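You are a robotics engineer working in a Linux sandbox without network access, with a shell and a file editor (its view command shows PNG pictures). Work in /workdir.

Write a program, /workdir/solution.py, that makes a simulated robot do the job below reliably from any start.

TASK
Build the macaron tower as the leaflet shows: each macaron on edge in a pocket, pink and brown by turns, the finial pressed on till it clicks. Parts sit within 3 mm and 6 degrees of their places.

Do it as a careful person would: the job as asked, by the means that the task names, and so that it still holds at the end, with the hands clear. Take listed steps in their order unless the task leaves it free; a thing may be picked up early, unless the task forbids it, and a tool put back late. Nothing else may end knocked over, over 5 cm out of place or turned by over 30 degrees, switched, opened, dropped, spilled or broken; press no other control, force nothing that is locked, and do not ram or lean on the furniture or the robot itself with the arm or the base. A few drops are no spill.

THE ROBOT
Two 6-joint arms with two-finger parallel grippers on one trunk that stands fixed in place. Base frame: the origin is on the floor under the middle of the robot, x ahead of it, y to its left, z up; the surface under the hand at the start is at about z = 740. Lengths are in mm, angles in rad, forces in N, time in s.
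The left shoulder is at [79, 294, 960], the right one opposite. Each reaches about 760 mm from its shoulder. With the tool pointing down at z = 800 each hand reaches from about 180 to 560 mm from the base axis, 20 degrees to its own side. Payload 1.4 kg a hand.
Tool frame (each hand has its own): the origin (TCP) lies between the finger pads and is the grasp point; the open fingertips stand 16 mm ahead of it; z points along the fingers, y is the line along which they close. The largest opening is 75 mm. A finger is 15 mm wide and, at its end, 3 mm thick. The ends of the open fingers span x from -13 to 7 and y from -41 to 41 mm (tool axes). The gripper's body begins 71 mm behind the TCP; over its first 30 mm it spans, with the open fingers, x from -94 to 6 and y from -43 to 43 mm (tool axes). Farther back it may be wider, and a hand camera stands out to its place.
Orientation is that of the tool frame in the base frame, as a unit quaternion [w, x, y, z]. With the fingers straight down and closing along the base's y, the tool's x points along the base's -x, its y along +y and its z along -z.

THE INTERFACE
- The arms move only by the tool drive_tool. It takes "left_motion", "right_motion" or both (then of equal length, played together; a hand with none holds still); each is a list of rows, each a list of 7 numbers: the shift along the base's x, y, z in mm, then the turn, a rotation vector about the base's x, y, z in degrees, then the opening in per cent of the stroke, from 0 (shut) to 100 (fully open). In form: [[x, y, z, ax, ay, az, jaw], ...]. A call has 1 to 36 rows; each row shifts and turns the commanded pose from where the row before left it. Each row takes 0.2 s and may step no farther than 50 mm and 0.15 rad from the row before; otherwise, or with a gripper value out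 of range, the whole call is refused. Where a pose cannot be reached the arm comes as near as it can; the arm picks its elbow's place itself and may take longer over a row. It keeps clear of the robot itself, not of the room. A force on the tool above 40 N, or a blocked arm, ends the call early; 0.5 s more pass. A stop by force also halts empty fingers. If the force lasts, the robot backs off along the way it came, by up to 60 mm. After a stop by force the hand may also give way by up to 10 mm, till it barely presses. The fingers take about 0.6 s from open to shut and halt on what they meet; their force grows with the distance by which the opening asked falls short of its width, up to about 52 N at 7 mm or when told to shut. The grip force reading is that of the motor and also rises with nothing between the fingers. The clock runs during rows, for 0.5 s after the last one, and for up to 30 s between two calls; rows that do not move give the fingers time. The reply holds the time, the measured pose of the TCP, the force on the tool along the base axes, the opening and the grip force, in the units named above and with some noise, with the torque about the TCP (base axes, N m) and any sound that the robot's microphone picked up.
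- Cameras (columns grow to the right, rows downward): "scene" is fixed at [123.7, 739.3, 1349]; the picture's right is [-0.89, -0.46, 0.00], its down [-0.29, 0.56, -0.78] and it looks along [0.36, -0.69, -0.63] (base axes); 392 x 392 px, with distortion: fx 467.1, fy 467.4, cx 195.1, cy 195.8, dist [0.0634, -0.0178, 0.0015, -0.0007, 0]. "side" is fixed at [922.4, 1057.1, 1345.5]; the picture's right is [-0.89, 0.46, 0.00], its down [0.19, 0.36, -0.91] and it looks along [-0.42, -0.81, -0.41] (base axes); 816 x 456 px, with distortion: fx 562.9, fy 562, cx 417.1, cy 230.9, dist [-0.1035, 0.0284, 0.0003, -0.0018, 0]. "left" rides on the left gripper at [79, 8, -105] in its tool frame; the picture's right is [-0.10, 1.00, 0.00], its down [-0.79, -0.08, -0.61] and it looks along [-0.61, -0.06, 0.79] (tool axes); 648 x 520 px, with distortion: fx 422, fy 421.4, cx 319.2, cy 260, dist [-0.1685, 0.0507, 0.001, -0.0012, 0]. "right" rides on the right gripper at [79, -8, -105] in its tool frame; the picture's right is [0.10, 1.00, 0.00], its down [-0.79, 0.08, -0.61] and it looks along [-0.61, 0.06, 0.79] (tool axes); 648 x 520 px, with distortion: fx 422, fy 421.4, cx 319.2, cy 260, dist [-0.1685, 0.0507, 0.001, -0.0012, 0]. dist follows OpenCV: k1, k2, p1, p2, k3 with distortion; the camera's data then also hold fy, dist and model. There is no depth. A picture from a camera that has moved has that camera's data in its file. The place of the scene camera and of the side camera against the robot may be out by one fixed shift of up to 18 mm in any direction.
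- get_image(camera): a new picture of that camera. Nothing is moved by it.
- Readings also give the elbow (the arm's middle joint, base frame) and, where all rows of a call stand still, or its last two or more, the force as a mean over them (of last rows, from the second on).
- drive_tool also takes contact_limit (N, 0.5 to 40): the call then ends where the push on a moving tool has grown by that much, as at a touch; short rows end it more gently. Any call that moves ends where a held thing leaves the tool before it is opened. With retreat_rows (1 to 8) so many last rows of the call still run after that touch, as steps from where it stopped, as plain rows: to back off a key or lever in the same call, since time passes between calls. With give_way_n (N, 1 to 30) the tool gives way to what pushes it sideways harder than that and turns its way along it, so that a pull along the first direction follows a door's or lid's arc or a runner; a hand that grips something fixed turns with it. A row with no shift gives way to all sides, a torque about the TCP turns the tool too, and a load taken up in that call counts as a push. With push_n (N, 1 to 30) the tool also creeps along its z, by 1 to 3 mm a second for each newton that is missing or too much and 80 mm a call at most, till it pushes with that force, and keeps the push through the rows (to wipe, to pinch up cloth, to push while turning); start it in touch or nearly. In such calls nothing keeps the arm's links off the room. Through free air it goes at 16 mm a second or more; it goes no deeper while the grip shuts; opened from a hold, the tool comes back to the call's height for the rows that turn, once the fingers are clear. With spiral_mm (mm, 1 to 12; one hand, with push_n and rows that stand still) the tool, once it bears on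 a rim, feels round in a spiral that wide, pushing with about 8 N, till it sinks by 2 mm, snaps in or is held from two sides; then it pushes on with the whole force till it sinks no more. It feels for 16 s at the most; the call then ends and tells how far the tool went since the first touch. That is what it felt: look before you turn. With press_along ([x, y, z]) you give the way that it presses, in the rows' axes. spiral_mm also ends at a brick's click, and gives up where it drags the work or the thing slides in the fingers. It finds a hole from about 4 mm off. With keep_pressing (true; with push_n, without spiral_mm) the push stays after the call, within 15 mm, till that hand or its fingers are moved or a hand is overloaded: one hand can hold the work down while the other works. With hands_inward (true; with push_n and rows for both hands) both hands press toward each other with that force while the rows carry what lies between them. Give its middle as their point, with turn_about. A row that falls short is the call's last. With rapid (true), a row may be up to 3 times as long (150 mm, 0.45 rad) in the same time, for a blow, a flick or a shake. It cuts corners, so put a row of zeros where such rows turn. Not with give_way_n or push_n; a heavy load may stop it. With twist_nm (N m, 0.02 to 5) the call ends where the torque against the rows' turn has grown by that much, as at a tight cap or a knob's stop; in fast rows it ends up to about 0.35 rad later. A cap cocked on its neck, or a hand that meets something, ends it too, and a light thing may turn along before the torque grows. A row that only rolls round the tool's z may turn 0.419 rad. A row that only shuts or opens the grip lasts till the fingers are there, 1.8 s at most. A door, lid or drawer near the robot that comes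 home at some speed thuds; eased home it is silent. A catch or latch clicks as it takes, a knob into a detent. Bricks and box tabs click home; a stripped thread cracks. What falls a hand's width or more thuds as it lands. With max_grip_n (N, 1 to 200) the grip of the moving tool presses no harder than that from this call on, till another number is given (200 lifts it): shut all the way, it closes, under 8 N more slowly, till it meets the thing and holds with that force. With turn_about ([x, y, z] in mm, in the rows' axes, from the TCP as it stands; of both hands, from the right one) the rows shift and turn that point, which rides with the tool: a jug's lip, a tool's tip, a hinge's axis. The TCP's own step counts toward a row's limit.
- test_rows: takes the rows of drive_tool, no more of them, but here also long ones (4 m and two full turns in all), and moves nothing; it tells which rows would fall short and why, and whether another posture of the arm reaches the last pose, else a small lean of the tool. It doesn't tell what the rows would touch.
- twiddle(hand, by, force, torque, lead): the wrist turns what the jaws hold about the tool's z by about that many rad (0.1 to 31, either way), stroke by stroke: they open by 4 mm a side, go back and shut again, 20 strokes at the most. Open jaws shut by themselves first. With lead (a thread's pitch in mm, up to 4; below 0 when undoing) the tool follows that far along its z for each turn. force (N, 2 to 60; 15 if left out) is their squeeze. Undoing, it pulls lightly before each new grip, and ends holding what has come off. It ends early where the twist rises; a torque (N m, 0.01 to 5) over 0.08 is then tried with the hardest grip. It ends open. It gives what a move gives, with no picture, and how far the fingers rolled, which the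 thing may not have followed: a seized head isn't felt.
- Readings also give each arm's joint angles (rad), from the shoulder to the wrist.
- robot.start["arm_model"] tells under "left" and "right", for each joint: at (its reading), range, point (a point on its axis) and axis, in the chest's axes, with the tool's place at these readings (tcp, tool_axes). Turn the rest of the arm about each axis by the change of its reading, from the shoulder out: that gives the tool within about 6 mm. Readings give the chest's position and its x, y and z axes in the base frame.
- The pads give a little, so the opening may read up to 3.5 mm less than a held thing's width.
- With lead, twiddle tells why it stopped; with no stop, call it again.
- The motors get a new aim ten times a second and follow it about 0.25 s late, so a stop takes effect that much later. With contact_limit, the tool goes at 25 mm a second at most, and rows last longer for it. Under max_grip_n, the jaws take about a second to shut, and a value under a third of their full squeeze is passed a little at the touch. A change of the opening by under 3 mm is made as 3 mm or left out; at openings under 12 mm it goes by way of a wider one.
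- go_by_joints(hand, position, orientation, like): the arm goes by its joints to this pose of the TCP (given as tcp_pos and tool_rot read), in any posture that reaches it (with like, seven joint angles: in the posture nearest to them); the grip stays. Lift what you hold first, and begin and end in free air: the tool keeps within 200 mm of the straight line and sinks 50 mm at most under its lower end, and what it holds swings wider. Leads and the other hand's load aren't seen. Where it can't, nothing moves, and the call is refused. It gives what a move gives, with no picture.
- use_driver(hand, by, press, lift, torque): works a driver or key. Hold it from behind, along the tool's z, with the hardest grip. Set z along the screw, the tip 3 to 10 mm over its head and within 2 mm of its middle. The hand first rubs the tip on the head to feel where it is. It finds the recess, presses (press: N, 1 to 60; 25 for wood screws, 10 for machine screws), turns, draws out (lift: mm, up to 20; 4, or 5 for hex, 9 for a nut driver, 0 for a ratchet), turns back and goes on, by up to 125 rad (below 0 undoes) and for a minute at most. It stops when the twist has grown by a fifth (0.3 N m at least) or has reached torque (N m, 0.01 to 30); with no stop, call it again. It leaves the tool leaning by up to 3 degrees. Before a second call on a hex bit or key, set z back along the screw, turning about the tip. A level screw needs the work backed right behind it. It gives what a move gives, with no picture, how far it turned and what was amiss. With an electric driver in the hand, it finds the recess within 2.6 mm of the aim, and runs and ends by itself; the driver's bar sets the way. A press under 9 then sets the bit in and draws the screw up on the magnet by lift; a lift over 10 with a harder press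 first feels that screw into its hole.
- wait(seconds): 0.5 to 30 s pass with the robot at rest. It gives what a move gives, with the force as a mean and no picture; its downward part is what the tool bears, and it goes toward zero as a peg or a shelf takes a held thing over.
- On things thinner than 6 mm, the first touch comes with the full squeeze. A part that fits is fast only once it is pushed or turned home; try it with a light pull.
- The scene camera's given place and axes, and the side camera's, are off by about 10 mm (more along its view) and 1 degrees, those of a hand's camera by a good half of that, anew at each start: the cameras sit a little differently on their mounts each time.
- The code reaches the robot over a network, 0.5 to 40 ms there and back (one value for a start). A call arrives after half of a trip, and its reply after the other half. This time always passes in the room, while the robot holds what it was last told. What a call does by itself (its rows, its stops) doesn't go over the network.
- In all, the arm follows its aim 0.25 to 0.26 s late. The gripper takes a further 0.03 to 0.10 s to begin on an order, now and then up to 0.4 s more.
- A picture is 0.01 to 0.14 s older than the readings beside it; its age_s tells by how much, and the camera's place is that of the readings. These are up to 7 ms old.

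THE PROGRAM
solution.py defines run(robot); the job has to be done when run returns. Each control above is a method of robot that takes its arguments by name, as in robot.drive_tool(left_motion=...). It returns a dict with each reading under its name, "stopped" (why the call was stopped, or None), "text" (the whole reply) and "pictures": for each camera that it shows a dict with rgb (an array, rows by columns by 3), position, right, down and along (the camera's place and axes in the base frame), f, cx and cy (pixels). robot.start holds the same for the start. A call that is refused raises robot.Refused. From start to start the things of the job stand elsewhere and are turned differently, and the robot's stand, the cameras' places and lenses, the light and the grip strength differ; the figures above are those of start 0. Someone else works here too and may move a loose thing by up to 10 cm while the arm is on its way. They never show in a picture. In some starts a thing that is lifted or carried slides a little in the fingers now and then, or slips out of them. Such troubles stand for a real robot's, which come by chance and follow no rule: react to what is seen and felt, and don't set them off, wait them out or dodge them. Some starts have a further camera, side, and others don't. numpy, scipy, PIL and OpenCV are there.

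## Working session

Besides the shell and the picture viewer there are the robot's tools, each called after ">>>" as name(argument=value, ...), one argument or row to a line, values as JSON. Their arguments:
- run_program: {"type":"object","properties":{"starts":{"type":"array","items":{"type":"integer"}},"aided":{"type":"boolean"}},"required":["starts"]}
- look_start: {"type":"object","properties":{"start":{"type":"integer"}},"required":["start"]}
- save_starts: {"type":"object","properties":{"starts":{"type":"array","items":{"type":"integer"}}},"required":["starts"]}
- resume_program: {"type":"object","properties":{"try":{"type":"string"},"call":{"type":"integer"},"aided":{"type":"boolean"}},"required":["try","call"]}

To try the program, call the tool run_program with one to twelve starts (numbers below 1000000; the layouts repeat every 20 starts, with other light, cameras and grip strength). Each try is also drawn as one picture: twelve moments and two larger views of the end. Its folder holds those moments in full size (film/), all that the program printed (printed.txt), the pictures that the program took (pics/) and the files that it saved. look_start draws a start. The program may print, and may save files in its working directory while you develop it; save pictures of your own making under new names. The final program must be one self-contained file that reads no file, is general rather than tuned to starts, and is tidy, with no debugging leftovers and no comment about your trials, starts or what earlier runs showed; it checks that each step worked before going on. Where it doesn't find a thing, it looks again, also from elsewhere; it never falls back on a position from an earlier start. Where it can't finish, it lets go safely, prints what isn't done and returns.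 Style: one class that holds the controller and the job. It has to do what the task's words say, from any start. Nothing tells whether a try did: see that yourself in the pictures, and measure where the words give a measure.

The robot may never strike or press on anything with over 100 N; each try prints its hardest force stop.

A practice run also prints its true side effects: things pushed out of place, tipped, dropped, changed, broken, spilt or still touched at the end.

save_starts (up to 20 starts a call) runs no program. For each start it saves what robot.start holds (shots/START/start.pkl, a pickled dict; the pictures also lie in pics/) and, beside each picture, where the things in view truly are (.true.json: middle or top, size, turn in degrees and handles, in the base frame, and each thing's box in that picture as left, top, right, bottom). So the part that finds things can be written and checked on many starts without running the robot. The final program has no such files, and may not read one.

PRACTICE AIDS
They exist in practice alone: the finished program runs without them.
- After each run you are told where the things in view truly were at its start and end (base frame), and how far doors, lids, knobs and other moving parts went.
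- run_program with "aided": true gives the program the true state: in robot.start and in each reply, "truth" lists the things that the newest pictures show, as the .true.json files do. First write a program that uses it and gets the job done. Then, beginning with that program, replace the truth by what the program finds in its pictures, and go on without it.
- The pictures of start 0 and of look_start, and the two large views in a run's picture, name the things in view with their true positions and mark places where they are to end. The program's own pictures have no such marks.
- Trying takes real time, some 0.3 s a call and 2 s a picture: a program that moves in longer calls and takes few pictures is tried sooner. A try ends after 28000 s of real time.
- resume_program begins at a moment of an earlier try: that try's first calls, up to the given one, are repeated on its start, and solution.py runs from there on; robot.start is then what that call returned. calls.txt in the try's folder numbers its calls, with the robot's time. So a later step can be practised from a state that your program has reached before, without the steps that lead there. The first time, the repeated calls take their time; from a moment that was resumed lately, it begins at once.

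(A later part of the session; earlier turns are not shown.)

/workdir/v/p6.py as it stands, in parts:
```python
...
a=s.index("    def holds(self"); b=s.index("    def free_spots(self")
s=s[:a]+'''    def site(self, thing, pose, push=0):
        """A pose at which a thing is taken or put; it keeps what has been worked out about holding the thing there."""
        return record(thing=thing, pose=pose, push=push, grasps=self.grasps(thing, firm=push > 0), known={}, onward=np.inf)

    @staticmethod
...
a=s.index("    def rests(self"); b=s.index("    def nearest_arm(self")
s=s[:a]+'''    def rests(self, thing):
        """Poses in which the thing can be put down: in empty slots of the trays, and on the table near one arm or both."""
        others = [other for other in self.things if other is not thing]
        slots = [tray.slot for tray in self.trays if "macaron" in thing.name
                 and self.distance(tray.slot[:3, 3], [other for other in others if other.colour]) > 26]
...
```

>>> run_program(
  starts=[135,136,137,138,139,140,141,142,143,144,145,146],
  aided=false,
)

```text
start 135: the program ran to its end; ended at 960 s after 529 calls; force stops 0; side effects: none; picture: runs/045_start135/film.png
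truly, at the start (base frame, mm): large tier middle [454.0, 60.0, 785.0], turned -91.0 degrees; pink macaron middle [324.0, 210.0, 765.0], turned -88.0 degrees; brown macaron middle [379.0, 212.0, 765.0], turned -88.0 degrees; pink macaron middle [321.0, 276.0, 765.0], turned -88.0 degrees; brown macaron middle [377.0, 278.0, 765.0], turned -88.0 degrees; pink macaron middle [319.0, 342.0, 765.0], turned -88.0 degrees; brown macaron middle [375.0, 344.0, 765.0], turned -88.0 degrees; pink macaron middle [317.0, 408.0, 765.0], turned -88.0 degrees; brown macaron middle [373.0, 410.0, 765.0], turned -88.0 degrees; medium tier middle [554.0, 286.0, 774.0], turned -107.0 degrees; green macaron middle [357.0, -263.0, 765.0], turned -89.0 degrees; green macaron middle [356.0, -197.0, 765.0], turned -89.0 degrees; green macaron middle [355.0, -131.0, 765.0], turned -89.0 degrees; green macaron middle [301.0, -264.0, 765.0], turned -89.0 degrees; green macaron middle [300.0, -198.0, 765.0], turned -89.0 degrees; green macaron middle [299.0, -132.0, 765.0], turned -89.0 degrees
truly, at the end (base frame, mm): large tier middle [372.0, 41.0, 785.0], turned -94.0 degrees; pink macaron middle [377.0, 116.0, 787.0], turned -4.0 degrees; brown macaron middle [423.0, -17.0, 787.0], turned -139.0 degrees; pink macaron middle [297.0, 46.0, 787.0], turned -93.0 degrees; brown macaron middle [320.0, 97.0, 787.0], turned 42.0 degrees; pink macaron middle [369.0, -35.0, 787.0], turned 175.0 degrees; brown macaron middle [315.0, -8.0, 787.0], turned 131.0 degrees; pink macaron middle [449.0, 34.0, 787.0], turned 87.0 degrees; brown macaron middle [429.0, 92.0, 787.0], turned 132.0 degrees; medium tier middle [372.0, 41.0, 852.0], turned 86.0 degrees; green macaron middle [398.0, -8.0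, 843.0], turned -154.0 degrees; green macaron middle [345.0, 91.0, 843.0], turned -154.0 degrees; green macaron middle [340.0, -6.0, 843.0], turned -33.0 degrees; green macaron middle [317.0, 46.0, 843.0], turned -94.0 degrees; green macaron middle [403.0, 88.0, 843.0], turned 146.0 degrees; green macaron middle [427.0, 38.0, 843.0], turned -92.0 degrees
The tower is built.

start 136: the program ran to its end; ended at 989 s after 553 calls; force stops 0; side effects: none; picture: runs/045_start136/film.png
truly, at the start (base frame, mm): large tier middle [486.0, 163.0, 785.0], turned 174.0 degrees; pink macaron middle [276.0, 272.0, 765.0], turned -82.0 degrees; brown macaron middle [331.0, 280.0, 765.0], turned -82.0 degrees; pink macaron middle [267.0, 337.0, 765.0], turned -82.0 degrees; brown macaron middle [322.0, 345.0, 765.0], turned -82.0 degrees; pink macaron middle [258.0, 403.0, 765.0], turned -82.0 degrees; brown macaron middle [313.0, 410.0, 765.0], turned -82.0 degrees; pink macaron middle [249.0, 468.0, 765.0], turned -82.0 degrees; brown macaron middle [304.0, 476.0, 765.0], turned -82.0 degrees; medium tier middle [518.0, 430.0, 774.0], turned -177.0 degrees; green macaron middle [340.0, -146.0, 765.0], turned -85.0 degrees; green macaron middle [335.0, -80.0, 765.0], turned -85.0 degrees; green macaron middle [330.0, -15.0, 765.0], turned -85.0 degrees; green macaron middle [284.0, -151.0, 765.0], turned -85.0 degrees; green macaron middle [279.0, -85.0, 765.0], turned -85.0 degrees; green macaron middle [274.0, -19.0, 765.0], turned -85.0 degrees
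truly, at the end (base frame, mm): large tier middle [429.0, 152.0, 785.0], turned 174.0 degrees; pink macaron middle [504.0, 144.0, 787.0], turned 84.0 degrees; brown macaron middle [371.0, 104.0, 787.0], turned 129.0 degrees; pink macaron middle [421.0, 77.0, 787.0], turned 173.0 degrees; brown macaron middle [384.0, 212.0, 787.0], turned 39.0 degrees; pink macaron middle [355.0, 161.0, 787.0], turned 84.0 degrees; brown macaron middle [490.0, 200.0, 787.0], turned 129.0 degrees; pink macaron middle [438.0, 228.0, 787.0], turned 174.0 degrees; brown macaron middle [478.0, 94.0, 787.0], turned -141.0 degrees; medium tier middle [429.0, 152.0, 852.0], turned -126.0 degrees; green macaron middle [378.0, 130.0, 843.0], turned -66.0 degrees; green macaron middle [382.0, 184.0, 843.0], turned 54.0 degrees; green macaron middle [480.0, 177.0, 843.0], turned -66.0 degrees; green macaron middle [423.0, 96.0, 843.0], turned -6.0 degrees; green macaron middle [475.0, 121.0, 843.0], turned -127.0 degrees; green macaron middle [436.0, 209.0, 843.0], turned 174.0 degrees
The tower is built.

start 137: the program ran to its end; ended at 1115 s after 598 calls; force stops 0; side effects: none; picture: runs/045_start137/film.png
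truly, at the start (base frame, mm): large tier middle [493.0, 31.0, 785.0], turned -91.0 degrees; pink macaron middle [285.0, 156.0, 765.0], turned -87.0 degrees; brown macaron middle [341.0, 159.0, 765.0], turned -87.0 degrees; pink macaron middle [282.0, 222.0, 765.0], turned -87.0 degrees; brown macaron middle [338.0, 225.0, 765.0], turned -87.0 degrees; pink macaron middle [279.0, 288.0, 765.0], turned -87.0 degrees; brown macaron middle [335.0, 291.0, 765.0], turned -87.0 degrees; pink macaron middle [276.0, 354.0, 765.0], turned -87.0 degrees; brown macaron middle [332.0, 357.0, 765.0], turned -87.0 degrees; medium tier middle [510.0, 301.0, 774.0], turned 94.0 degrees; green macaron middle [320.0, -275.0, 765.0], turned -89.0 degrees; green macaron middle [319.0, -209.0, 765.0], turned -89.0 degrees; green macaron middle [318.0, -143.0, 765.0], turned -89.0 degrees; green macaron middle [264.0, -276.0, 765.0], turned -89.0 degrees; green macaron middle [263.0, -210.0, 765.0], turned -89.0 degrees; green macaron middle [262.0, -144.0, 765.0], turned -89.0 degrees
truly, at the end (base frame, mm): large tier middle [419.0, 20.0, 785.0], turned -90.0 degrees; pink macaron middle [417.0, -56.0, 787.0], turned 0.0 degrees; brown macaron middle [473.0, -35.0, 787.0], turned -135.0 degrees; pink macaron middle [344.0, 19.0, 787.0], turned -90.0 degrees; brown macaron middle [364.0, 72.0, 787.0], turned 45.0 degrees; pink macaron middle [419.0, 95.0, 787.0], turned 0.0 degrees; brown macaron middle [470.0, 74.0, 787.0], turned -45.0 degrees; pink macaron middle [494.0, 21.0, 787.0], turned -90.0 degrees; brown macaron middle [367.0, -35.0, 787.0], turned 137.0 degrees; medium tier middle [419.0, 20.0, 852.0], turned -151.0 degrees; green macaron middle [445.0, -30.0,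 843.0], turned -151.0 degrees; green macaron middle [362.0, 23.0, 843.0], turned -91.0 degrees; green macaron middle [390.0, -27.0, 843.0], turned -31.0 degrees; green macaron middle [392.0, 70.0, 843.0], turned -151.0 degrees; green macaron middle [448.0, 68.0, 843.0], turned -31.0 degrees; green macaron middle [475.0, 21.0, 843.0], turned 89.0 degrees
The tower is built.

start 138: the program ran to its end; ended at 955 s after 541 calls; force stops 0; side effects: none; picture: runs/045_start138/film.png
truly, at the start (base frame, mm): large tier middle [313.0, 45.0, 785.0], turned 91.0 degrees; pink macaron middle [225.0, 217.0, 765.0], turned -92.0 degrees; brown macaron middle [281.0, 215.0, 765.0], turned -92.0 degrees; pink macaron middle [228.0, 283.0, 765.0], turned -92.0 degrees; brown macaron middle [284.0, 281.0, 765.0], turned -92.0 degrees; pink macaron middle [230.0, 349.0, 765.0], turned -92.0 degrees; brown macaron middle [286.0, 347.0, 765.0], turned -92.0 degrees; pink macaron middle [233.0, 415.0, 765.0], turned -92.0 degrees; brown macaron middle [289.0, 413.0, 765.0], turned -92.0 degrees; medium tier middle [430.0, 313.0, 774.0], turned 88.0 degrees; green macaron middle [300.0, -319.0, 765.0], turned -80.0 degrees; green macaron middle [289.0, -254.0, 765.0], turned -80.0 degrees; green macaron middle [278.0, -189.0, 765.0], turned -80.0 degrees; green macaron middle [245.0, -329.0, 765.0], turned -80.0 degrees; green macaron middle [234.0, -264.0, 765.0], turned -80.0 degrees; green macaron middle [222.0, -199.0, 765.0], turned -80.0 degrees
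truly, at the end (base frame, mm): large tier middle [312.0, 4.0, 785.0], turned 84.0 degrees; pink macaron middle [371.0, 53.0, 787.0], turned -51.0 degrees; brown macaron middle [305.0, -71.0, 787.0], turned -6.0 degrees; pink macaron middle [266.0, 65.0, 787.0], turned 38.0 degrees; brown macaron middle [237.0, 10.0, 787.0], turned 84.0 degrees; pink macaron middle [359.0, -57.0, 787.0], turned 39.0 degrees; brown macaron middle [389.0, -4.0, 787.0], turned 84.0 degrees; pink macaron middle [253.0, -42.0, 787.0], turned 129.0 degrees; brown macaron middle [322.0, 81.0, 787.0], turned 174.0 degrees; medium tier middle [312.0, 4.0, 852.0], turned 69.0 degrees; green macaron middle [268.0, -31.0, 843.0], turned -51.0 degrees; green macaron middle [354.0, 40.0, 843.0], turned 129.0 degrees; green macaron middle [303.0, 60.0, 843.0], turned 9.0 degrees; green macaron middle [260.0, 24.0, 843.0], turned 69.0 degrees; green macaron middle [365.0, -16.0, 843.0], turned 69.0 degrees; green macaron middle [323.0, -52.0, 843.0], turned 9.0 degrees
The tower is built.

start 139: the program ran to its end; ended at 1337 s after 625 calls; force stops 0; side effects: none; picture: runs/045_start139/film.png
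truly, at the start (base frame, mm): large tier middle [478.0, -43.0, 785.0], turned -97.0 degrees; pink macaron middle [352.0, 148.0, 765.0], turned -95.0 degrees; brown macaron middle [407.0, 144.0, 765.0], turned -95.0 degrees; pink macaron middle [357.0, 214.0, 765.0], turned -95.0 degrees; brown macaron middle [413.0, 210.0, 765.0], turned -95.0 degrees; pink macaron middle [362.0, 280.0, 765.0], turned -95.0 degrees; brown macaron middle [418.0, 275.0, 765.0], turned -95.0 degrees; pink macaron middle [367.0, 346.0, 765.0], turned -95.0 degrees; brown macaron middle [423.0, 341.0, 765.0], turned -95.0 degrees; medium tier middle [595.0, 225.0, 774.0], turned 31.0 degrees; green macaron middle [424.0, -375.0, 765.0], turned -84.0 degrees; green macaron middle [416.0, -309.0, 765.0], turned -84.0 degrees; green macaron middle [409.0, -244.0, 765.0], turned -84.0 degrees; green macaron middle [368.0, -381.0, 765.0], turned -84.0 degrees; green macaron middle [361.0, -315.0, 765.0], turned -84.0 degrees; green macaron middle [354.0, -250.0, 765.0], turned -84.0 degrees
truly, at the end (base frame, mm): large tier middle [432.0, -25.0, 785.0], turned -100.0 degrees; pink macaron middle [476.0, -88.0, 787.0], turned -145.0 degrees; brown macaron middle [357.0, -12.0, 787.0], turned -100.0 degrees; pink macaron middle [493.0, 19.0, 787.0], turned -55.0 degrees; brown macaron middle [418.0, -100.0, 787.0], turned -9.0 degrees; pink macaron middle [369.0, -69.0, 787.0], turned 126.0 degrees; brown macaron middle [445.0, 50.0, 787.0], turned 170.0 degrees; pink macaron middle [388.0, 37.0, 787.0], turned -144.0 degrees; brown macaron middle [506.0, -40.0, 787.0], turned -100.0 degrees; medium tier middle [431.0, -26.0, 852.0], turned 5.0 degrees; green macaron middle [476.0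, 6.0, 843.0], turned -55.0 degrees; green macaron middle [428.0, 30.0, 843.0], turned 5.0 degrees; green macaron middle [480.0, -51.0, 843.0], turned -114.0 degrees; green macaron middle [435.0, -81.0, 843.0], turned 6.0 degrees; green macaron middle [386.0, -59.0, 843.0], turned 126.0 degrees; green macaron middle [380.0, 0.0, 843.0], turned -115.0 degrees
The tower is built.

start 140: the program ran to its end; ended at 930 s after 542 calls; force stops 0; side effects: none; picture: runs/045_start140/film.png
truly, at the start (base frame, mm): large tier middle [477.0, 40.0, 785.0], turned -105.0 degrees; pink macaron middle [314.0, 231.0, 765.0], turned -102.0 degrees; brown macaron middle [369.0, 219.0, 765.0], turned -102.0 degrees; pink macaron middle [328.0, 295.0, 765.0], turned -102.0 degrees; brown macaron middle [383.0, 283.0, 765.0], turned -102.0 degrees; pink macaron middle [342.0, 360.0, 765.0], turned -102.0 degrees; brown macaron middle [397.0, 348.0, 765.0], turned -102.0 degrees; pink macaron middle [356.0, 424.0, 765.0], turned -102.0 degrees; brown macaron middle [410.0, 413.0, 765.0], turned -102.0 degrees; medium tier middle [599.0, 363.0, 774.0], turned 167.0 degrees; green macaron middle [356.0, -264.0, 765.0], turned -91.0 degrees; green macaron middle [358.0, -198.0, 765.0], turned -91.0 degrees; green macaron middle [360.0, -132.0, 765.0], turned -91.0 degrees; green macaron middle [300.0, -263.0, 765.0], turned -91.0 degrees; green macaron middle [302.0, -197.0, 765.0], turned -91.0 degrees; green macaron middle [304.0, -131.0, 765.0], turned -91.0 degrees
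truly, at the end (base frame, mm): large tier middle [381.0, 31.0, 785.0], turned -119.0 degrees; pink macaron middle [314.0, 65.0, 787.0], turned -119.0 degrees; brown macaron middle [454.0, 49.0, 787.0], turned -75.0 degrees; pink macaron middle [343.0, -35.0, 787.0], turned 150.0 degrees; brown macaron middle [403.0, -42.0, 787.0], turned -164.0 degrees; pink macaron middle [447.0, -9.0, 787.0], turned -119.0 degrees; brown macaron middle [359.0, 104.0, 787.0], turned -165.0 degrees; pink macaron middle [417.0, 98.0, 787.0], turned 150.0 degrees; brown macaron middle [308.0, 12.0, 787.0], turned 106.0 degrees; medium tier middle [381.0, 31.0, 852.0], turned -179.0 degrees; green macaron middle [332.0, 59.0, 843.0], turned -119.0 degrees; green macaron middle [379.0, 87.0, 843.0], turned -179.0 degrees; green macaron middle [383.0, -26.0, 843.0], turned 1.0 degrees; green macaron middle [430.0, 6.0, 843.0], turned -119.0 degrees; green macaron middle [335.0, 0.0, 843.0], turned 121.0 degrees; green macaron middle [431.0, 58.0, 843.0], turned -59.0 degrees
The tower is built.

start 141: the program ran to its end; ended at 1028 s after 553 calls; force stops 0; side effects: none; picture: runs/045_start141/film.png
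truly, at the start (base frame, mm): large tier middle [448.0, -108.0, 785.0], turned 87.0 degrees; pink macaron middle [366.0, 91.0, 765.0], turned -91.0 degrees; brown macaron middle [422.0, 90.0, 765.0], turned -91.0 degrees; pink macaron middle [366.0, 157.0, 765.0], turned -91.0 degrees; brown macaron middle [422.0, 156.0, 765.0], turned -91.0 degrees; pink macaron middle [367.0, 223.0, 765.0], turned -91.0 degrees; brown macaron middle [423.0, 222.0, 765.0], turned -91.0 degrees; pink macaron middle [367.0, 289.0, 765.0], turned -91.0 degrees; brown macaron middle [423.0, 288.0, 765.0], turned -91.0 degrees; medium tier middle [557.0, 109.0, 774.0], turned 170.0 degrees; green macaron middle [421.0, -442.0, 765.0], turned -84.0 degrees; green macaron middle [414.0, -377.0, 765.0], turned -84.0 degrees; green macaron middle [407.0, -311.0, 765.0], turned -84.0 degrees; green macaron middle [365.0, -448.0, 765.0], turned -84.0 degrees; green macaron middle [358.0, -383.0, 765.0], turned -84.0 degrees; green macaron middle [351.0, -317.0, 765.0], turned -84.0 degrees
truly, at the end (base frame, mm): large tier middle [412.0, -80.0, 785.0], turned 94.0 degrees; pink macaron middle [460.0, -22.0, 787.0], turned -41.0 degrees; brown macaron middle [489.0, -76.0, 787.0], turned 94.0 degrees; pink macaron middle [469.0, -132.0, 787.0], turned -131.0 degrees; brown macaron middle [415.0, -156.0, 787.0], turned -176.0 degrees; pink macaron middle [361.0, -135.0, 787.0], turned -42.0 degrees; brown macaron middle [409.0, -3.0, 787.0], turned -177.0 degrees; pink macaron middle [357.0, -29.0, 787.0], turned 48.0 degrees; brown macaron middle [338.0, -86.0, 787.0], turned 93.0 degrees; medium tier middle [412.0, -80.0, 852.0], turned 139.0 degrees; green macaron middle [357.0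, -69.0, 843.0], turned -101.0 degrees; green macaron middle [450.0, -40.0, 843.0], turned 139.0 degrees; green macaron middle [467.0, -89.0, 843.0], turned 78.0 degrees; green macaron middle [377.0, -123.0, 843.0], turned -41.0 degrees; green macaron middle [397.0, -27.0, 843.0], turned 18.0 degrees; green macaron middle [430.0, -134.0, 843.0], turned 19.0 degrees
The tower is built.

start 142: the program ran to its end; ended at 1135 s after 606 calls; force stops 0; side effects: none; picture: runs/045_start142/film.png
truly, at the start (base frame, mm): large tier middle [547.0, 40.0, 785.0], turned -98.0 degrees; pink macaron middle [362.0, 237.0, 765.0], turned -90.0 degrees; brown macaron middle [418.0, 236.0, 765.0], turned -90.0 degrees; pink macaron middle [363.0, 303.0, 765.0], turned -90.0 degrees; brown macaron middle [419.0, 302.0, 765.0], turned -90.0 degrees; pink macaron middle [363.0, 369.0, 765.0], turned -90.0 degrees; brown macaron middle [419.0, 368.0, 765.0], turned -90.0 degrees; pink macaron middle [364.0, 435.0, 765.0], turned -90.0 degrees; brown macaron middle [420.0, 434.0, 765.0], turned -90.0 degrees; medium tier middle [614.0, 313.0, 774.0], turned 69.0 degrees; green macaron middle [453.0, -275.0, 765.0], turned -84.0 degrees; green macaron middle [446.0, -209.0, 765.0], turned -84.0 degrees; green macaron middle [439.0, -144.0, 765.0], turned -84.0 degrees; green macaron middle [398.0, -281.0, 765.0], turned -84.0 degrees; green macaron middle [390.0, -215.0, 765.0], turned -84.0 degrees; green macaron middle [383.0, -150.0, 765.0], turned -84.0 degrees
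truly, at the end (base frame, mm): large tier middle [435.0, 24.0, 785.0], turned -95.0 degrees; pink macaron middle [484.0, -32.0, 787.0], turned -140.0 degrees; brown macaron middle [511.0, 19.0, 787.0], turned 85.0 degrees; pink macaron middle [378.0, -25.0, 787.0], turned 130.0 degrees; brown macaron middle [360.0, 32.0, 787.0], turned 85.0 degrees; pink macaron middle [491.0, 74.0, 787.0], turned 130.0 degrees; brown macaron middle [426.0, -52.0, 787.0], turned 174.0 degrees; pink macaron middle [388.0, 83.0, 787.0], turned -140.0 degrees; brown macaron middle [443.0, 101.0, 787.0], turned 174.0 degrees; medium tier middle [435.0, 25.0, 852.0], turned -109.0 degrees; green macaron middle [488.0, 5.0, 843.0], turned 71.0 degrees; green macaron middle [423.0, 79.0, 843.0], turned -169.0 degrees; green macaron middle [392.0, -12.0, 843.0], turned -49.0 degrees; green macaron middle [382.0, 46.0, 843.0], turned 71.0 degrees; green macaron middle [443.0, -30.0, 843.0], turned -169.0 degrees; green macaron middle [477.0, 61.0, 843.0], turned -49.0 degrees
The tower is built.

start 143: the program ran to its end; ended at 1129 s after 572 calls; force stops 0; side effects: none; picture: runs/045_start143/film.png
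truly, at the start (base frame, mm): large tier middle [452.0, 101.0, 785.0], turned -75.0 degrees; pink macaron middle [348.0, 285.0, 765.0], turned -91.0 degrees; brown macaron middle [404.0, 284.0, 765.0], turned -91.0 degrees; pink macaron middle [348.0, 351.0, 765.0], turned -91.0 degrees; brown macaron middle [404.0, 350.0, 765.0], turned -91.0 degrees; pink macaron middle [349.0, 417.0, 765.0], turned -91.0 degrees; brown macaron middle [405.0, 416.0, 765.0], turned -91.0 degrees; pink macaron middle [350.0, 483.0, 765.0], turned -91.0 degrees; brown macaron middle [406.0, 482.0, 765.0], turned -91.0 degrees; medium tier middle [543.0, 345.0, 774.0], turned -95.0 degrees; green macaron middle [418.0, -205.0, 765.0], turned -89.0 degrees; green macaron middle [417.0, -139.0, 765.0], turned -89.0 degrees; green macaron middle [415.0, -73.0, 765.0], turned -89.0 degrees; green macaron middle [362.0, -207.0, 765.0], turned -89.0 degrees; green macaron middle [361.0, -141.0, 765.0], turned -89.0 degrees; green macaron middle [359.0, -75.0, 765.0], turned -89.0 degrees
truly, at the end (base frame, mm): large tier middle [433.0, 87.0, 785.0], turned -82.0 degrees; pink macaron middle [421.0, 162.0, 787.0], turned -172.0 degrees; brown macaron middle [493.0, 40.0, 787.0], turned 53.0 degrees; pink macaron middle [508.0, 95.0, 787.0], turned -82.0 degrees; brown macaron middle [372.0, 132.0, 787.0], turned -127.0 degrees; pink macaron middle [446.0, 12.0, 787.0], turned -172.0 degrees; brown macaron middle [480.0, 146.0, 787.0], turned 143.0 degrees; pink macaron middle [358.0, 74.0, 787.0], turned 98.0 degrees; brown macaron middle [385.0, 27.0, 787.0], turned 143.0 degrees; medium tier middle [433.0, 87.0, 852.0], turned -172.0 degrees; green macaron middle [388.0, 52.0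, 843.0], turned 128.0 degrees; green macaron middle [381.0, 108.0, 843.0], turned -112.0 degrees; green macaron middle [425.0, 142.0, 843.0], turned -172.0 degrees; green macaron middle [443.0, 32.0, 843.0], turned -172.0 degrees; green macaron middle [479.0, 119.0, 843.0], turned -52.0 degrees; green macaron middle [484.0, 67.0, 843.0], turned 68.0 degrees
Stopped because the yellow macaron isn't where it was. Not done: the yellow macarons, the finial, the last look.

start 144: the program ran to its end; ended at 1070 s after 575 calls; force stops 0; side effects: none; picture: runs/045_start144/film.png
truly, at the start (base frame, mm): large tier middle [574.0, -47.0, 785.0], turned 95.0 degrees; pink macaron middle [344.0, 102.0, 765.0], turned -93.0 degrees; brown macaron middle [400.0, 99.0, 765.0], turned -93.0 degrees; pink macaron middle [347.0, 168.0, 765.0], turned -93.0 degrees; brown macaron middle [403.0, 165.0, 765.0], turned -93.0 degrees; pink macaron middle [350.0, 234.0, 765.0], turned -93.0 degrees; brown macaron middle [406.0, 231.0, 765.0], turned -93.0 degrees; pink macaron middle [354.0, 300.0, 765.0], turned -93.0 degrees; brown macaron middle [410.0, 297.0, 765.0], turned -93.0 degrees; medium tier middle [613.0, 217.0, 774.0], turned 176.0 degrees; green macaron middle [424.0, -395.0, 765.0], turned -92.0 degrees; green macaron middle [426.0, -329.0, 765.0], turned -92.0 degrees; green macaron middle [428.0, -263.0, 765.0], turned -92.0 degrees; green macaron middle [368.0, -393.0, 765.0], turned -92.0 degrees; green macaron middle [370.0, -327.0, 765.0], turned -92.0 degrees; green macaron middle [372.0, -261.0, 765.0], turned -92.0 degrees
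truly, at the end (base frame, mm): large tier middle [412.0, -67.0, 785.0], turned 97.0 degrees; pink macaron middle [471.0, -115.0, 787.0], turned -130.0 degrees; brown macaron middle [335.0, -73.0, 787.0], turned -83.0 degrees; pink macaron middle [363.0, -126.0, 787.0], turned -38.0 degrees; brown macaron middle [403.0, 10.0, 787.0], turned -174.0 degrees; pink macaron middle [457.0, -7.0, 787.0], turned -39.0 degrees; brown macaron middle [423.0, -142.0, 787.0], turned -173.0 degrees; pink macaron middle [351.0, -21.0, 787.0], turned 52.0 degrees; brown macaron middle [486.0, -58.0, 787.0], turned 99.0 degrees; medium tier middle [412.0, -66.0, 852.0], turned 142.0 degrees; green macaron middle [435.0, -118.0, 843.0], turned 22.0 degrees; green macaron middle [467.0, -74.0, 843.0], turned 82.0 degrees; green macaron middle [445.0, -21.0, 843.0], turned 142.0 degrees; green macaron middle [357.0, -60.0, 843.0], turned 81.0 degrees; green macaron middle [377.0, -109.0, 843.0], turned -38.0 degrees; green macaron middle [392.0, -14.0, 843.0], turned -159.0 degrees
The tower is built.

start 145: the program ran to its end; ended at 1229 s after 675 calls; force stops 0; side effects: none; picture: runs/045_start145/film.png
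truly, at the start (base frame, mm): large tier middle [399.0, -82.0, 785.0], turned 0.0 degrees; pink macaron middle [246.0, 92.0, 765.0], turned -91.0 degrees; brown macaron middle [302.0, 91.0, 765.0], turned -91.0 degrees; pink macaron middle [247.0, 158.0, 765.0], turned -91.0 degrees; brown macaron middle [303.0, 157.0, 765.0], turned -91.0 degrees; pink macaron middle [247.0, 224.0, 765.0], turned -91.0 degrees; brown macaron middle [303.0, 223.0, 765.0], turned -91.0 degrees; pink macaron middle [248.0, 290.0, 765.0], turned -91.0 degrees; brown macaron middle [304.0, 289.0, 765.0], turned -91.0 degrees; medium tier middle [460.0, 201.0, 774.0], turned 6.0 degrees; green macaron middle [340.0, -454.0, 765.0], turned -92.0 degrees; green macaron middle [342.0, -388.0, 765.0], turned -92.0 degrees; green macaron middle [345.0, -322.0, 765.0], turned -92.0 degrees; green macaron middle [284.0, -452.0, 765.0], turned -92.0 degrees; green macaron middle [286.0, -386.0, 765.0], turned -92.0 degrees; green macaron middle [289.0, -320.0, 765.0], turned -92.0 degrees
truly, at the end (base frame, mm): large tier middle [339.0, -65.0, 785.0], turned -9.0 degrees; pink macaron middle [383.0, -127.0, 787.0], turned -144.0 degrees; brown macaron middle [413.0, -78.0, 787.0], turned -100.0 degrees; pink macaron middle [401.0, -21.0, 787.0], turned -53.0 degrees; brown macaron middle [326.0, -140.0, 787.0], turned -8.0 degrees; pink macaron middle [279.0, -111.0, 787.0], turned -54.0 degrees; brown macaron middle [349.0, 10.0, 787.0], turned -8.0 degrees; pink macaron middle [294.0, -3.0, 787.0], turned -144.0 degrees; brown macaron middle [263.0, -54.0, 787.0], turned -99.0 degrees; medium tier middle [338.0, -65.0, 852.0], turned -143.0 degrees; green macaron middle [370.0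, -110.0, 843.0], turned 36.0 degrees; green macaron middle [394.0, -59.0, 843.0], turned 97.0 degrees; green macaron middle [315.0, -116.0, 843.0], turned -23.0 degrees; green macaron middle [307.0, -19.0, 843.0], turned -144.0 degrees; green macaron middle [283.0, -72.0, 843.0], turned 96.0 degrees; green macaron middle [363.0, -14.0, 843.0], turned -23.0 degrees
The tower is built.

start 146: the program ran to its end; ended at 1025 s after 558 calls; force stops 0; side effects: none; picture: runs/045_start146/film.png
truly, at the start (base frame, mm): large tier middle [566.0, -49.0, 785.0], turned -87.0 degrees; pink macaron middle [355.0, 124.0, 765.0], turned -89.0 degrees; brown macaron middle [411.0, 125.0, 765.0], turned -89.0 degrees; pink macaron middle [354.0, 190.0, 765.0], turned -89.0 degrees; brown macaron middle [410.0, 191.0, 765.0], turned -89.0 degrees; pink macaron middle [353.0, 256.0, 765.0], turned -89.0 degrees; brown macaron middle [409.0, 257.0, 765.0], turned -89.0 degrees; pink macaron middle [351.0, 322.0, 765.0], turned -89.0 degrees; brown macaron middle [407.0, 323.0, 765.0], turned -89.0 degrees; medium tier middle [565.0, 217.0, 774.0], turned 102.0 degrees; green macaron middle [448.0, -379.0, 765.0], turned -79.0 degrees; green macaron middle [435.0, -314.0, 765.0], turned -79.0 degrees; green macaron middle [423.0, -249.0, 765.0], turned -79.0 degrees; green macaron middle [393.0, -390.0, 765.0], turned -79.0 degrees; green macaron middle [380.0, -325.0, 765.0], turned -79.0 degrees; green macaron middle [368.0, -260.0, 765.0], turned -79.0 degrees
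truly, at the end (base frame, mm): large tier middle [425.0, -36.0, 785.0], turned -90.0 degrees; pink macaron middle [370.0, 18.0, 787.0], turned -135.0 degrees; brown macaron middle [424.0, -111.0, 787.0], turned 1.0 degrees; pink macaron middle [478.0, -92.0, 787.0], turned -135.0 degrees; brown macaron middle [501.0, -38.0, 787.0], turned -90.0 degrees; pink macaron middle [477.0, 19.0, 787.0], turned -45.0 degrees; brown macaron middle [425.0, 40.0, 787.0], turned 0.0 degrees; pink macaron middle [370.0, -88.0, 787.0], turned -45.0 degrees; brown macaron middle [348.0, -35.0, 787.0], turned -90.0 degrees; medium tier middle [425.0, -36.0, 852.0], turned 75.0 degrees; green macaron middle [386.0, -76.0, 843.0], turned -45.0 degrees; green macaron middle [477.0, -53.0, 843.0], turned 75.0 degrees; green macaron middle [463.0, 4.0, 843.0], turned 133.0 degrees; green macaron middle [370.0, -21.0, 843.0], turned 75.0 degrees; green macaron middle [439.0, -90.0, 843.0], turned 15.0 degrees; green macaron middle [409.0, 16.0, 843.0], turned 14.0 degrees
The tower is built.
```

```bash
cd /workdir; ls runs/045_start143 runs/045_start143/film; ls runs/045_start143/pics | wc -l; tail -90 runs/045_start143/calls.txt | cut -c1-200
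```

```text
runs/045_start143:
calls.txt
film
film.png
pics
printed.txt
solution.py

runs/045_start143/film:
00_0s.png
01_41s.png
02_70s.png
03_128s.png
04_184s.png
05_241s.png
06_361s.png
07_446s.png
08_617s.png
09_876s.png
10_979s.png
11_1129s.png
308
483 883.0 s drive_tool
484 883.0 s get_image
485 886.1 s drive_tool
486 886.1 s get_image
487 923.9 s drive_tool
488 925.2 s drive_tool
489 925.2 s get_image
490 927.1 s drive_tool
491 929.2 s drive_tool
492 931.4 s drive_tool
493 934.2 s drive_tool
494 934.2 s get_image
495 939.7 s drive_tool
496 939.7 s get_image
497 942.8 s drive_tool
498 942.8 s get_image
499 945.9 s drive_tool
500 945.9 s get_image
501 979.5 s drive_tool
502 979.5 s get_image
503 983.1 s drive_tool
504 984.4 s drive_tool
505 985.4 s drive_tool
506 986.3 s drive_tool
507 987.8 s drive_tool
508 994.5 s drive_tool
509 994.5 s get_image
510 996.6 s drive_tool
511 1000.8 s drive_tool
512 1002.5 s drive_tool
513 1003.5 s drive_tool
514 1004.4 s drive_tool
515 1005.3 s drive_tool
516 1006.2 s drive_tool
517 1008.2 s drive_tool
518 1010.5 s drive_tool
519 1010.5 s get_image
520 1013.7 s drive_tool
521 1013.7 s get_image
522 1018.5 s drive_tool
523 1022.7 s drive_tool
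524 1022.8 s get_image
525 1027.0 s drive_tool
526 1033.2 s drive_tool
527 1033.3 s get_image
528 1037.0 s drive_tool
529 1037.0 s get_image
530 1040.5 s drive_tool
531 1040.6 s get_image
532 1043.5 s drive_tool
533 1043.5 s get_image
534 1047.1 s drive_tool
535 1047.1 s get_image
536 1049.9 s drive_tool
537 1049.9 s get_image
538 1053.8 s drive_tool
539 1053.8 s get_image
540 1060.1 s drive_tool
541 1064.4 s drive_tool
542 1064.4 s get_image
543 1067.8 s drive_tool
544 1067.9 s get_image
545 1071.0 s drive_tool
546 1071.1 s get_image
547 1074.3 s drive_tool
548 1074.3 s get_image
549 1077.1 s drive_tool
550 1077.1 s get_image
551 1081.0 s drive_tool
552 1081.1 s get_image
553 1085.8 s drive_tool
554 1085.9 s get_image
555 1088.6 s drive_tool
556 1088.6 s get_image
557 1092.1 s drive_tool
558 1092.1 s get_image
559 1094.7 s drive_tool
560 1094.7 s get_image
561 1100.7 s drive_tool
562 1106.2 s drive_tool
563 1106.2 s get_image
564 1108.9 s drive_tool
565 1109.0 s get_image
566 1112.3 s drive_tool
567 1112.3 s get_image
568 1115.1 s drive_tool
569 1115.1 s get_image
570 1122.8 s drive_tool
571 1122.9 s get_image
572 1128.9 s drive_tool
```

View /workdir/runs/045_start143/film.png

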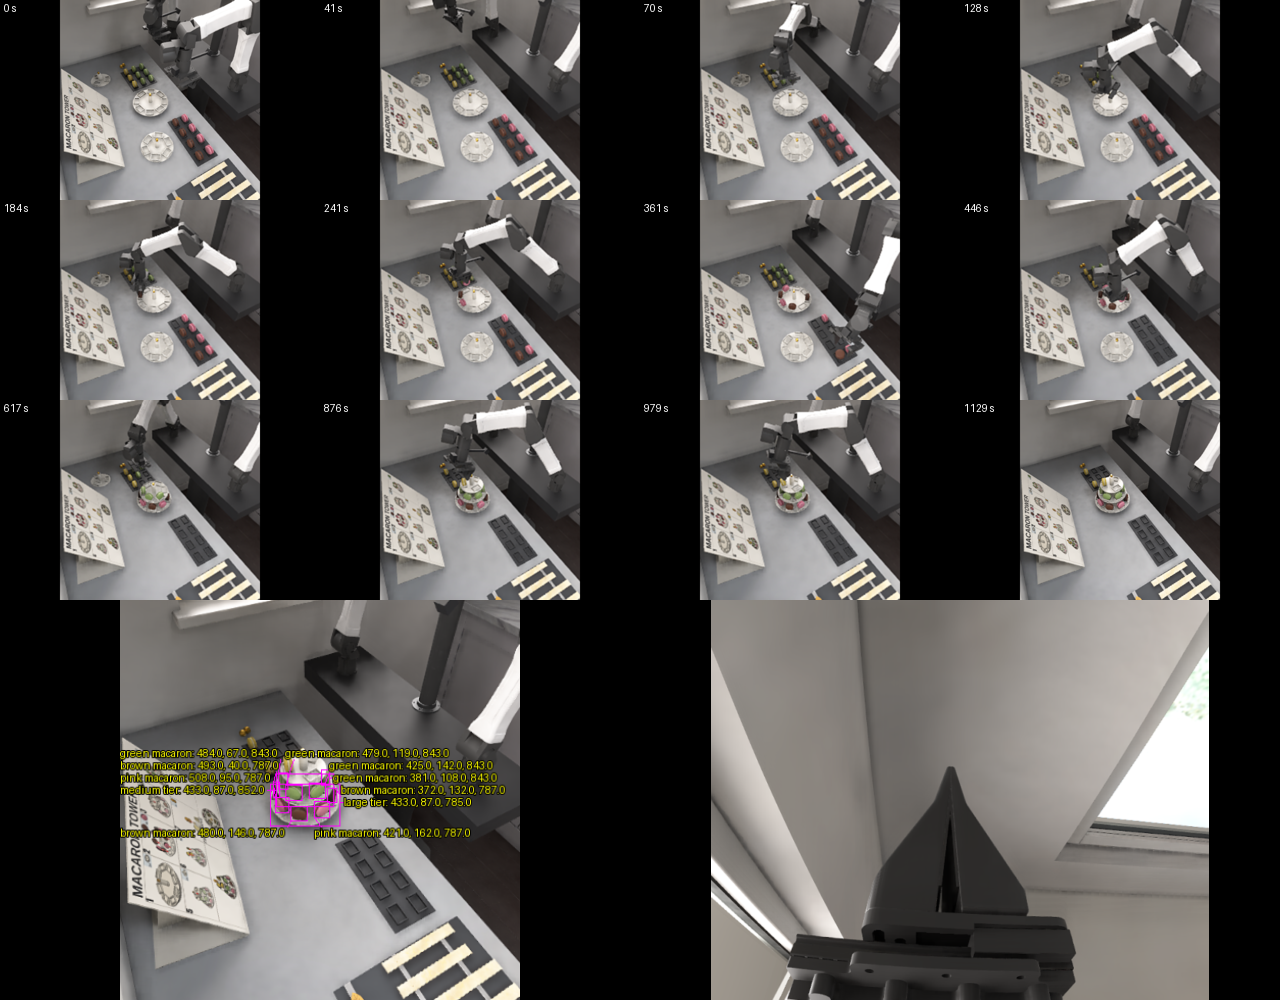

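```bash
cd /workdir && ls runs/045_start143/pics | tail -130 | grep png | tr '\n' ' '; sed -n 425,483p runs/045_start143/calls.txt | tr '\n' ';'; cat sh.py; cat runs/045_start143/pics/$(ls runs/045_start143/pics | grep json | tail -1)
```

```text
404_right.png 412_right.png 416_right.png 423_right.png 425_right.png 434_right.png 438_right.png 445_right.png 447_right.png 449_right.png 451_right.png 453_right.png 461_right.png 465_right.png 474_right.png 476_right.png 486_right.png 488_right.png 490_right.png 492_right.png 494_right.png 496_right.png 498_right.png 507_right.png 511_right.png 518_right.png 521_left.png 523_left.png 525_left.png 528_left.png 530_left.png 532_left.png 534_left.png 538_left.png 543_left.png 545_left.png 547_left.png 549_left.png 552_left.png 559_left.png 569_left.png 571_left.png 574_right.png 578_left.png 580_left.png 582_left.png 584_left.png 586_left.png 588_left.png 590_left.png 593_right.png 595_right.png 597_right.png 599_right.png 601_right.png 603_right.png 605_right.png 608_right.png 610_right.png 612_right.png 615_left.png 617_left.png 619_left.png 621_left.png 623_left.png 425 741.5 s drive_tool;426 742.8 s drive_tool;427 743.8 s drive_tool;428 745.9 s drive_tool;429 745.9 s get_image;430 750.8 s drive_tool;431 750.8 s get_image;432 752.2 s drive_tool;433 753.5 s drive_tool;434 754.9 s drive_tool;435 755.8 s drive_tool;436 757.5 s drive_tool;437 760.9 s drive_tool;438 762.4 s drive_tool;439 764.9 s drive_tool;440 764.9 s get_image;441 768.8 s drive_tool;442 768.8 s get_image;443 772.9 s drive_tool;444 772.9 s get_image;445 781.5 s drive_tool;446 781.5 s get_image;447 785.4 s drive_tool;448 785.4 s get_image;449 789.5 s drive_tool;450 789.5 s get_image;451 794.5 s drive_tool;452 794.5 s get_image;453 796.1 s drive_tool;454 797.5 s drive_tool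;455 798.8 s drive_tool;456 799.7 s drive_tool;457 801.3 s drive_tool;458 809.2 s drive_tool;459 810.0 s drive_tool;460 810.0 s get_image;461 811.9 s drive_tool;462 813.2 s drive_tool;463 814.2 s drive_tool;464 814.2 s get_image;465 816.2 s drive_tool;466 817.5 s drive_tool;467 819.0 s drive_tool;468 820.6 s drive_tool;469 821.5 s drive_tool;470 823.2 s drive_tool;471 823.2 s get_image;472 831.1 s drive_tool;473 835.4 s drive_tool;474 835.4 s get_image;475 838.9 s drive_tool;476 838.9 s get_image;477 841.6 s drive_tool;478 841.6 s get_image;479 875.6 s drive_tool;480 875.6 s get_image;481 879.9 s drive_tool;482 880.0 s get_image;483 883.0 s drive_tool;# sh.py RUN cols scale call... : montage of the pictures taken at these calls
import sys,pickle,cv2,numpy as np
run=sys.argv[1];cols=int(sys.argv[2]);sc=float(sys.argv[3])
start,calls,_=pickle.load(open(f'/workdir/runs/{run}/rec.pkl','rb')); ims=[]
for c in sys.argv[4:]:
    for n,p in calls[int(c)-1][2]['pictures'].items():
        im=cv2.resize(cv2.imdecode(p['png'],1)[...,::-1].copy(),None,fx=sc,fy=sc,interpolation=cv2.INTER_AREA); cv2.putText(im,c+n[0],(3,14),0,0.5,(0,255,255),1); ims.append(im)
h=max(i.shape[0] for i in ims);w=max(i.shape[1] for i in ims); M=np.zeros(((len(ims)+cols-1)//cols*h,cols*w,3),np.uint8)
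for k,i in enumerate(ims): M[k//cols*h:k//cols*h+i.shape[0],k%cols*w:k%cols*w+i.shape[1]]=i
cv2.imwrite('/workdir/v/a.jpg',M)
{"position": [378.5, 113.8, 1048.3], "right": [0.4759, 0.8791, 0.0261], "down": [0.5622, -0.3268, 0.7597], "along": [0.6764, -0.3469, -0.6498], "f": 422.0, "cx": 319.2, "cy": 260.0, "fy": 421.4, "dist": [-0.1685, 0.0507, 0.001, -0.0012, 0], "model": "radial", "age_s": 0.025}
```

```bash
cd /workdir && cat > shp.py <<'E'
# shp.py RUN cols scale first last : montage of the saved pictures of a final-build run
import sys,glob,cv2,numpy as np,os
run=sys.argv[1];cols=int(sys.argv[2]);sc=float(sys.argv[3]);a,b=int(sys.argv[4]),int(sys.argv[5]); ims=[]
for f in sorted(glob.glob(f'/workdir/runs/{run}/pics/*.png')):
    n=os.path.basename(f)
    if a<=int(n.split('_')[0])<=b:
        im=cv2.resize(cv2.imread(f),None,fx=sc,fy=sc,interpolation=cv2.INTER_AREA); cv2.putText(im,n[:-4],(3,14),0,0.5,(0,255,255),1); ims.append(im)
h=max(i.shape[0] for i in ims);w=max(i.shape[1] for i in ims); M=np.zeros(((len(ims)+cols-1)//cols*h,cols*w,3),np.uint8)
for k,i in enumerate(ims): M[k//cols*h:k//cols*h+i.shape[0],k%cols*w:k%cols*w+i.shape[1]]=i
cv2.imwrite('/workdir/v/a.jpg',M)
E
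python3 shp.py 045_start143 5 0.55 486 549
```

```text
(no output)
```

View /workdir/v/a.jpg

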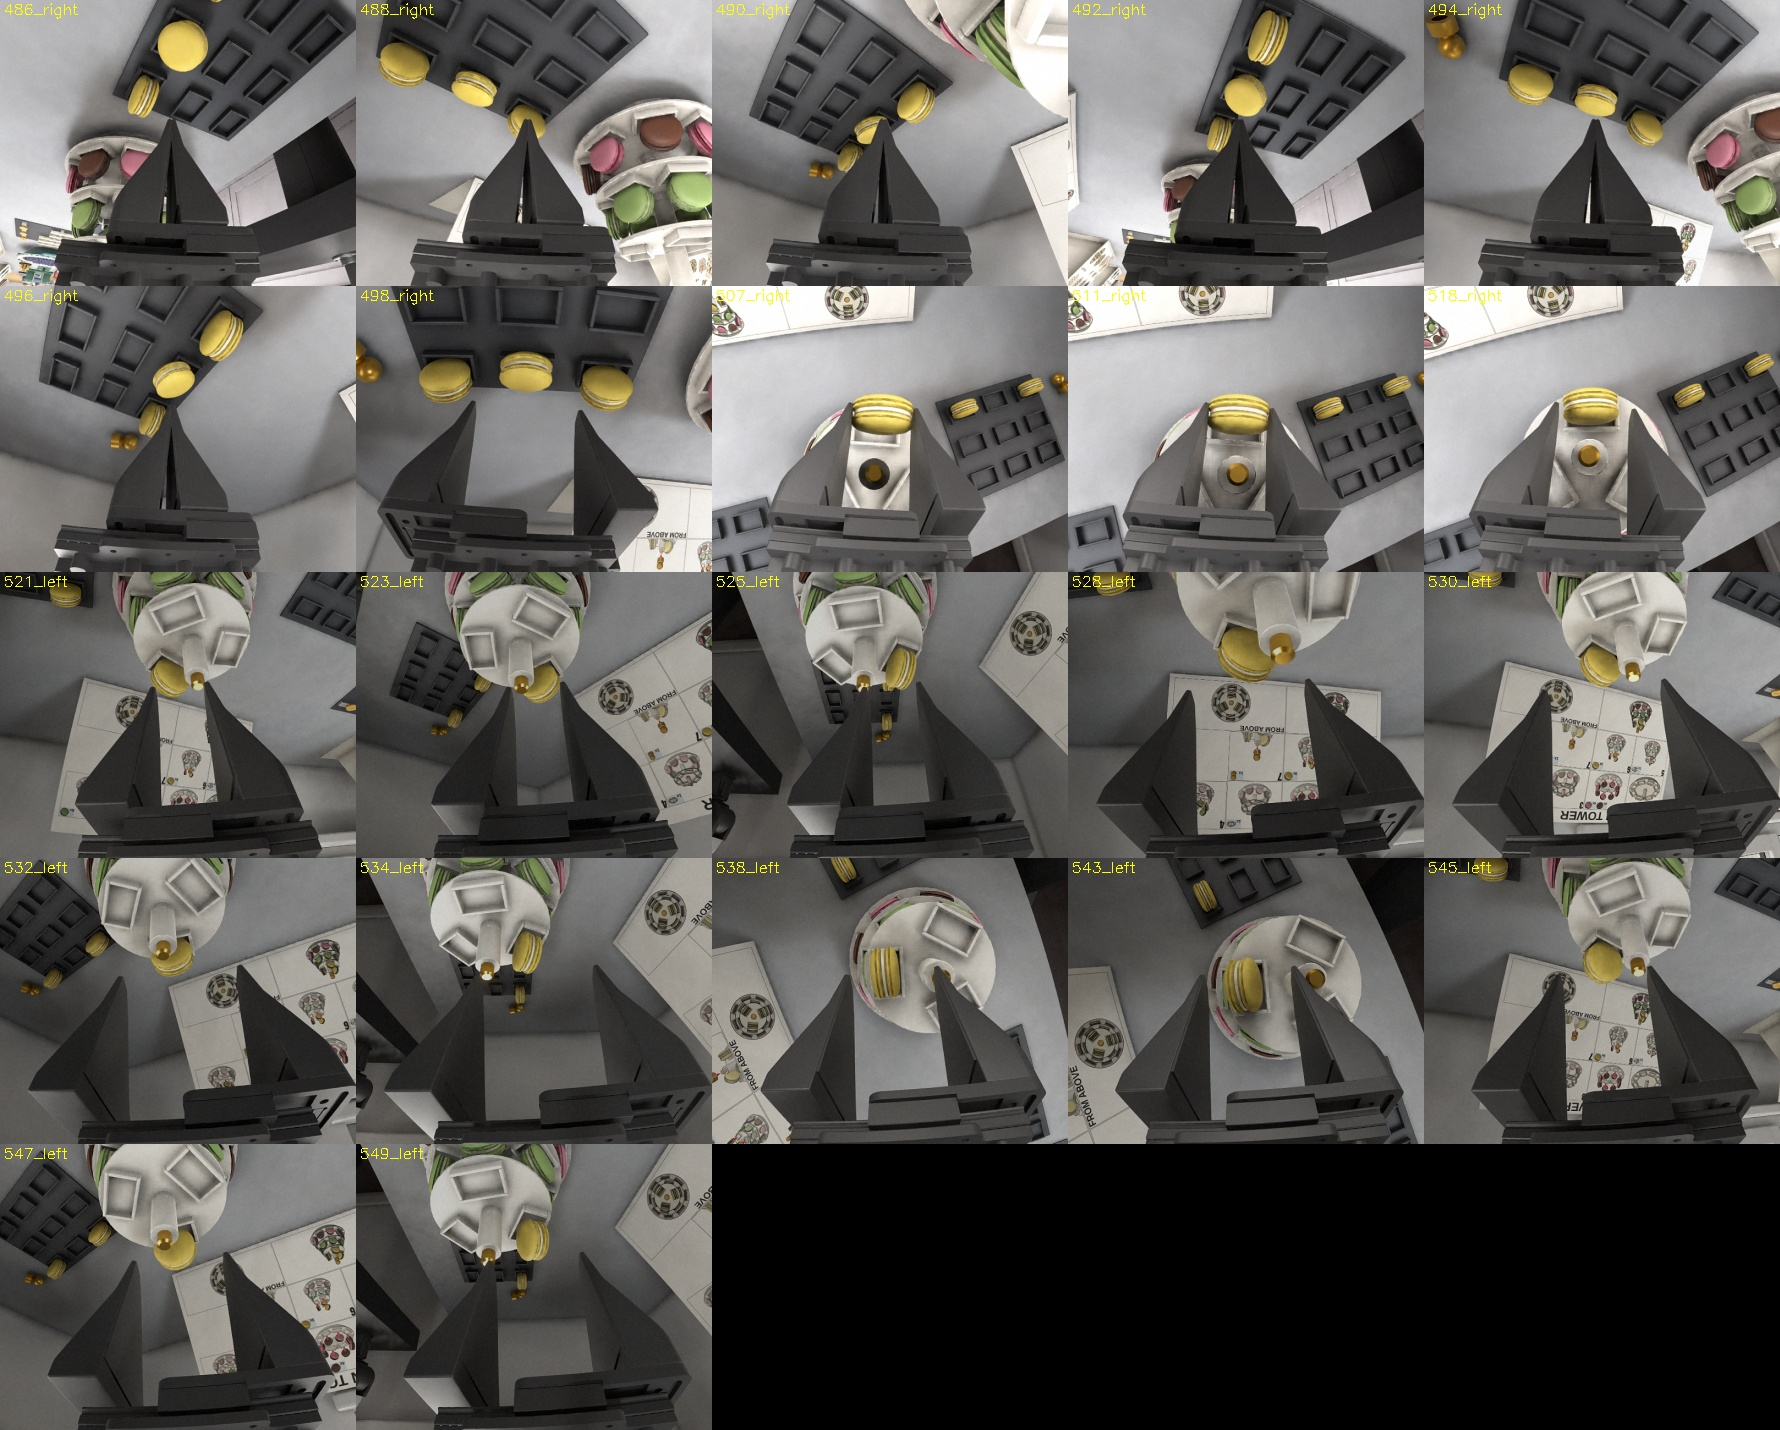

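```bash
cd /workdir && python3 shp.py 045_start143 5 0.55 412 476 && cp v/a.jpg v/b.jpg && python3 shp.py 045_start143 6 0.45 552 623; ls runs/045_start143/pics | grep png | head -60 | tr '\n' ' '; grep -c get_image runs/045_start143/calls.txt; ls runs/045_start143/pics | grep -c png
```

```text
000_left.png 000_right.png 000_scene.png 000_side.png 004_left.png 007_left.png 009_left.png 012_left.png 014_left.png 017_left.png 021_right.png 024_right.png 026_right.png 029_right.png 031_right.png 034_right.png 038_right.png 040_right.png 043_right.png 045_right.png 048_right.png 054_left.png 056_left.png 059_left.png 062_left.png 064_left.png 067_left.png 077_left.png 079_left.png 090_left.png 092_left.png 102_left.png 106_left.png 114_left.png 117_left.png 125_left.png 129_left.png 136_left.png 139_left.png 147_left.png 151_left.png 158_left.png 161_left.png 168_left.png 173_left.png 180_left.png 183_left.png 190_left.png 194_left.png 202_left.png 204_left.png 214_left.png 216_left.png 218_left.png 221_left.png 229_left.png 234_left.png 241_left.png 243_left.png 252_left.png 150
154
```

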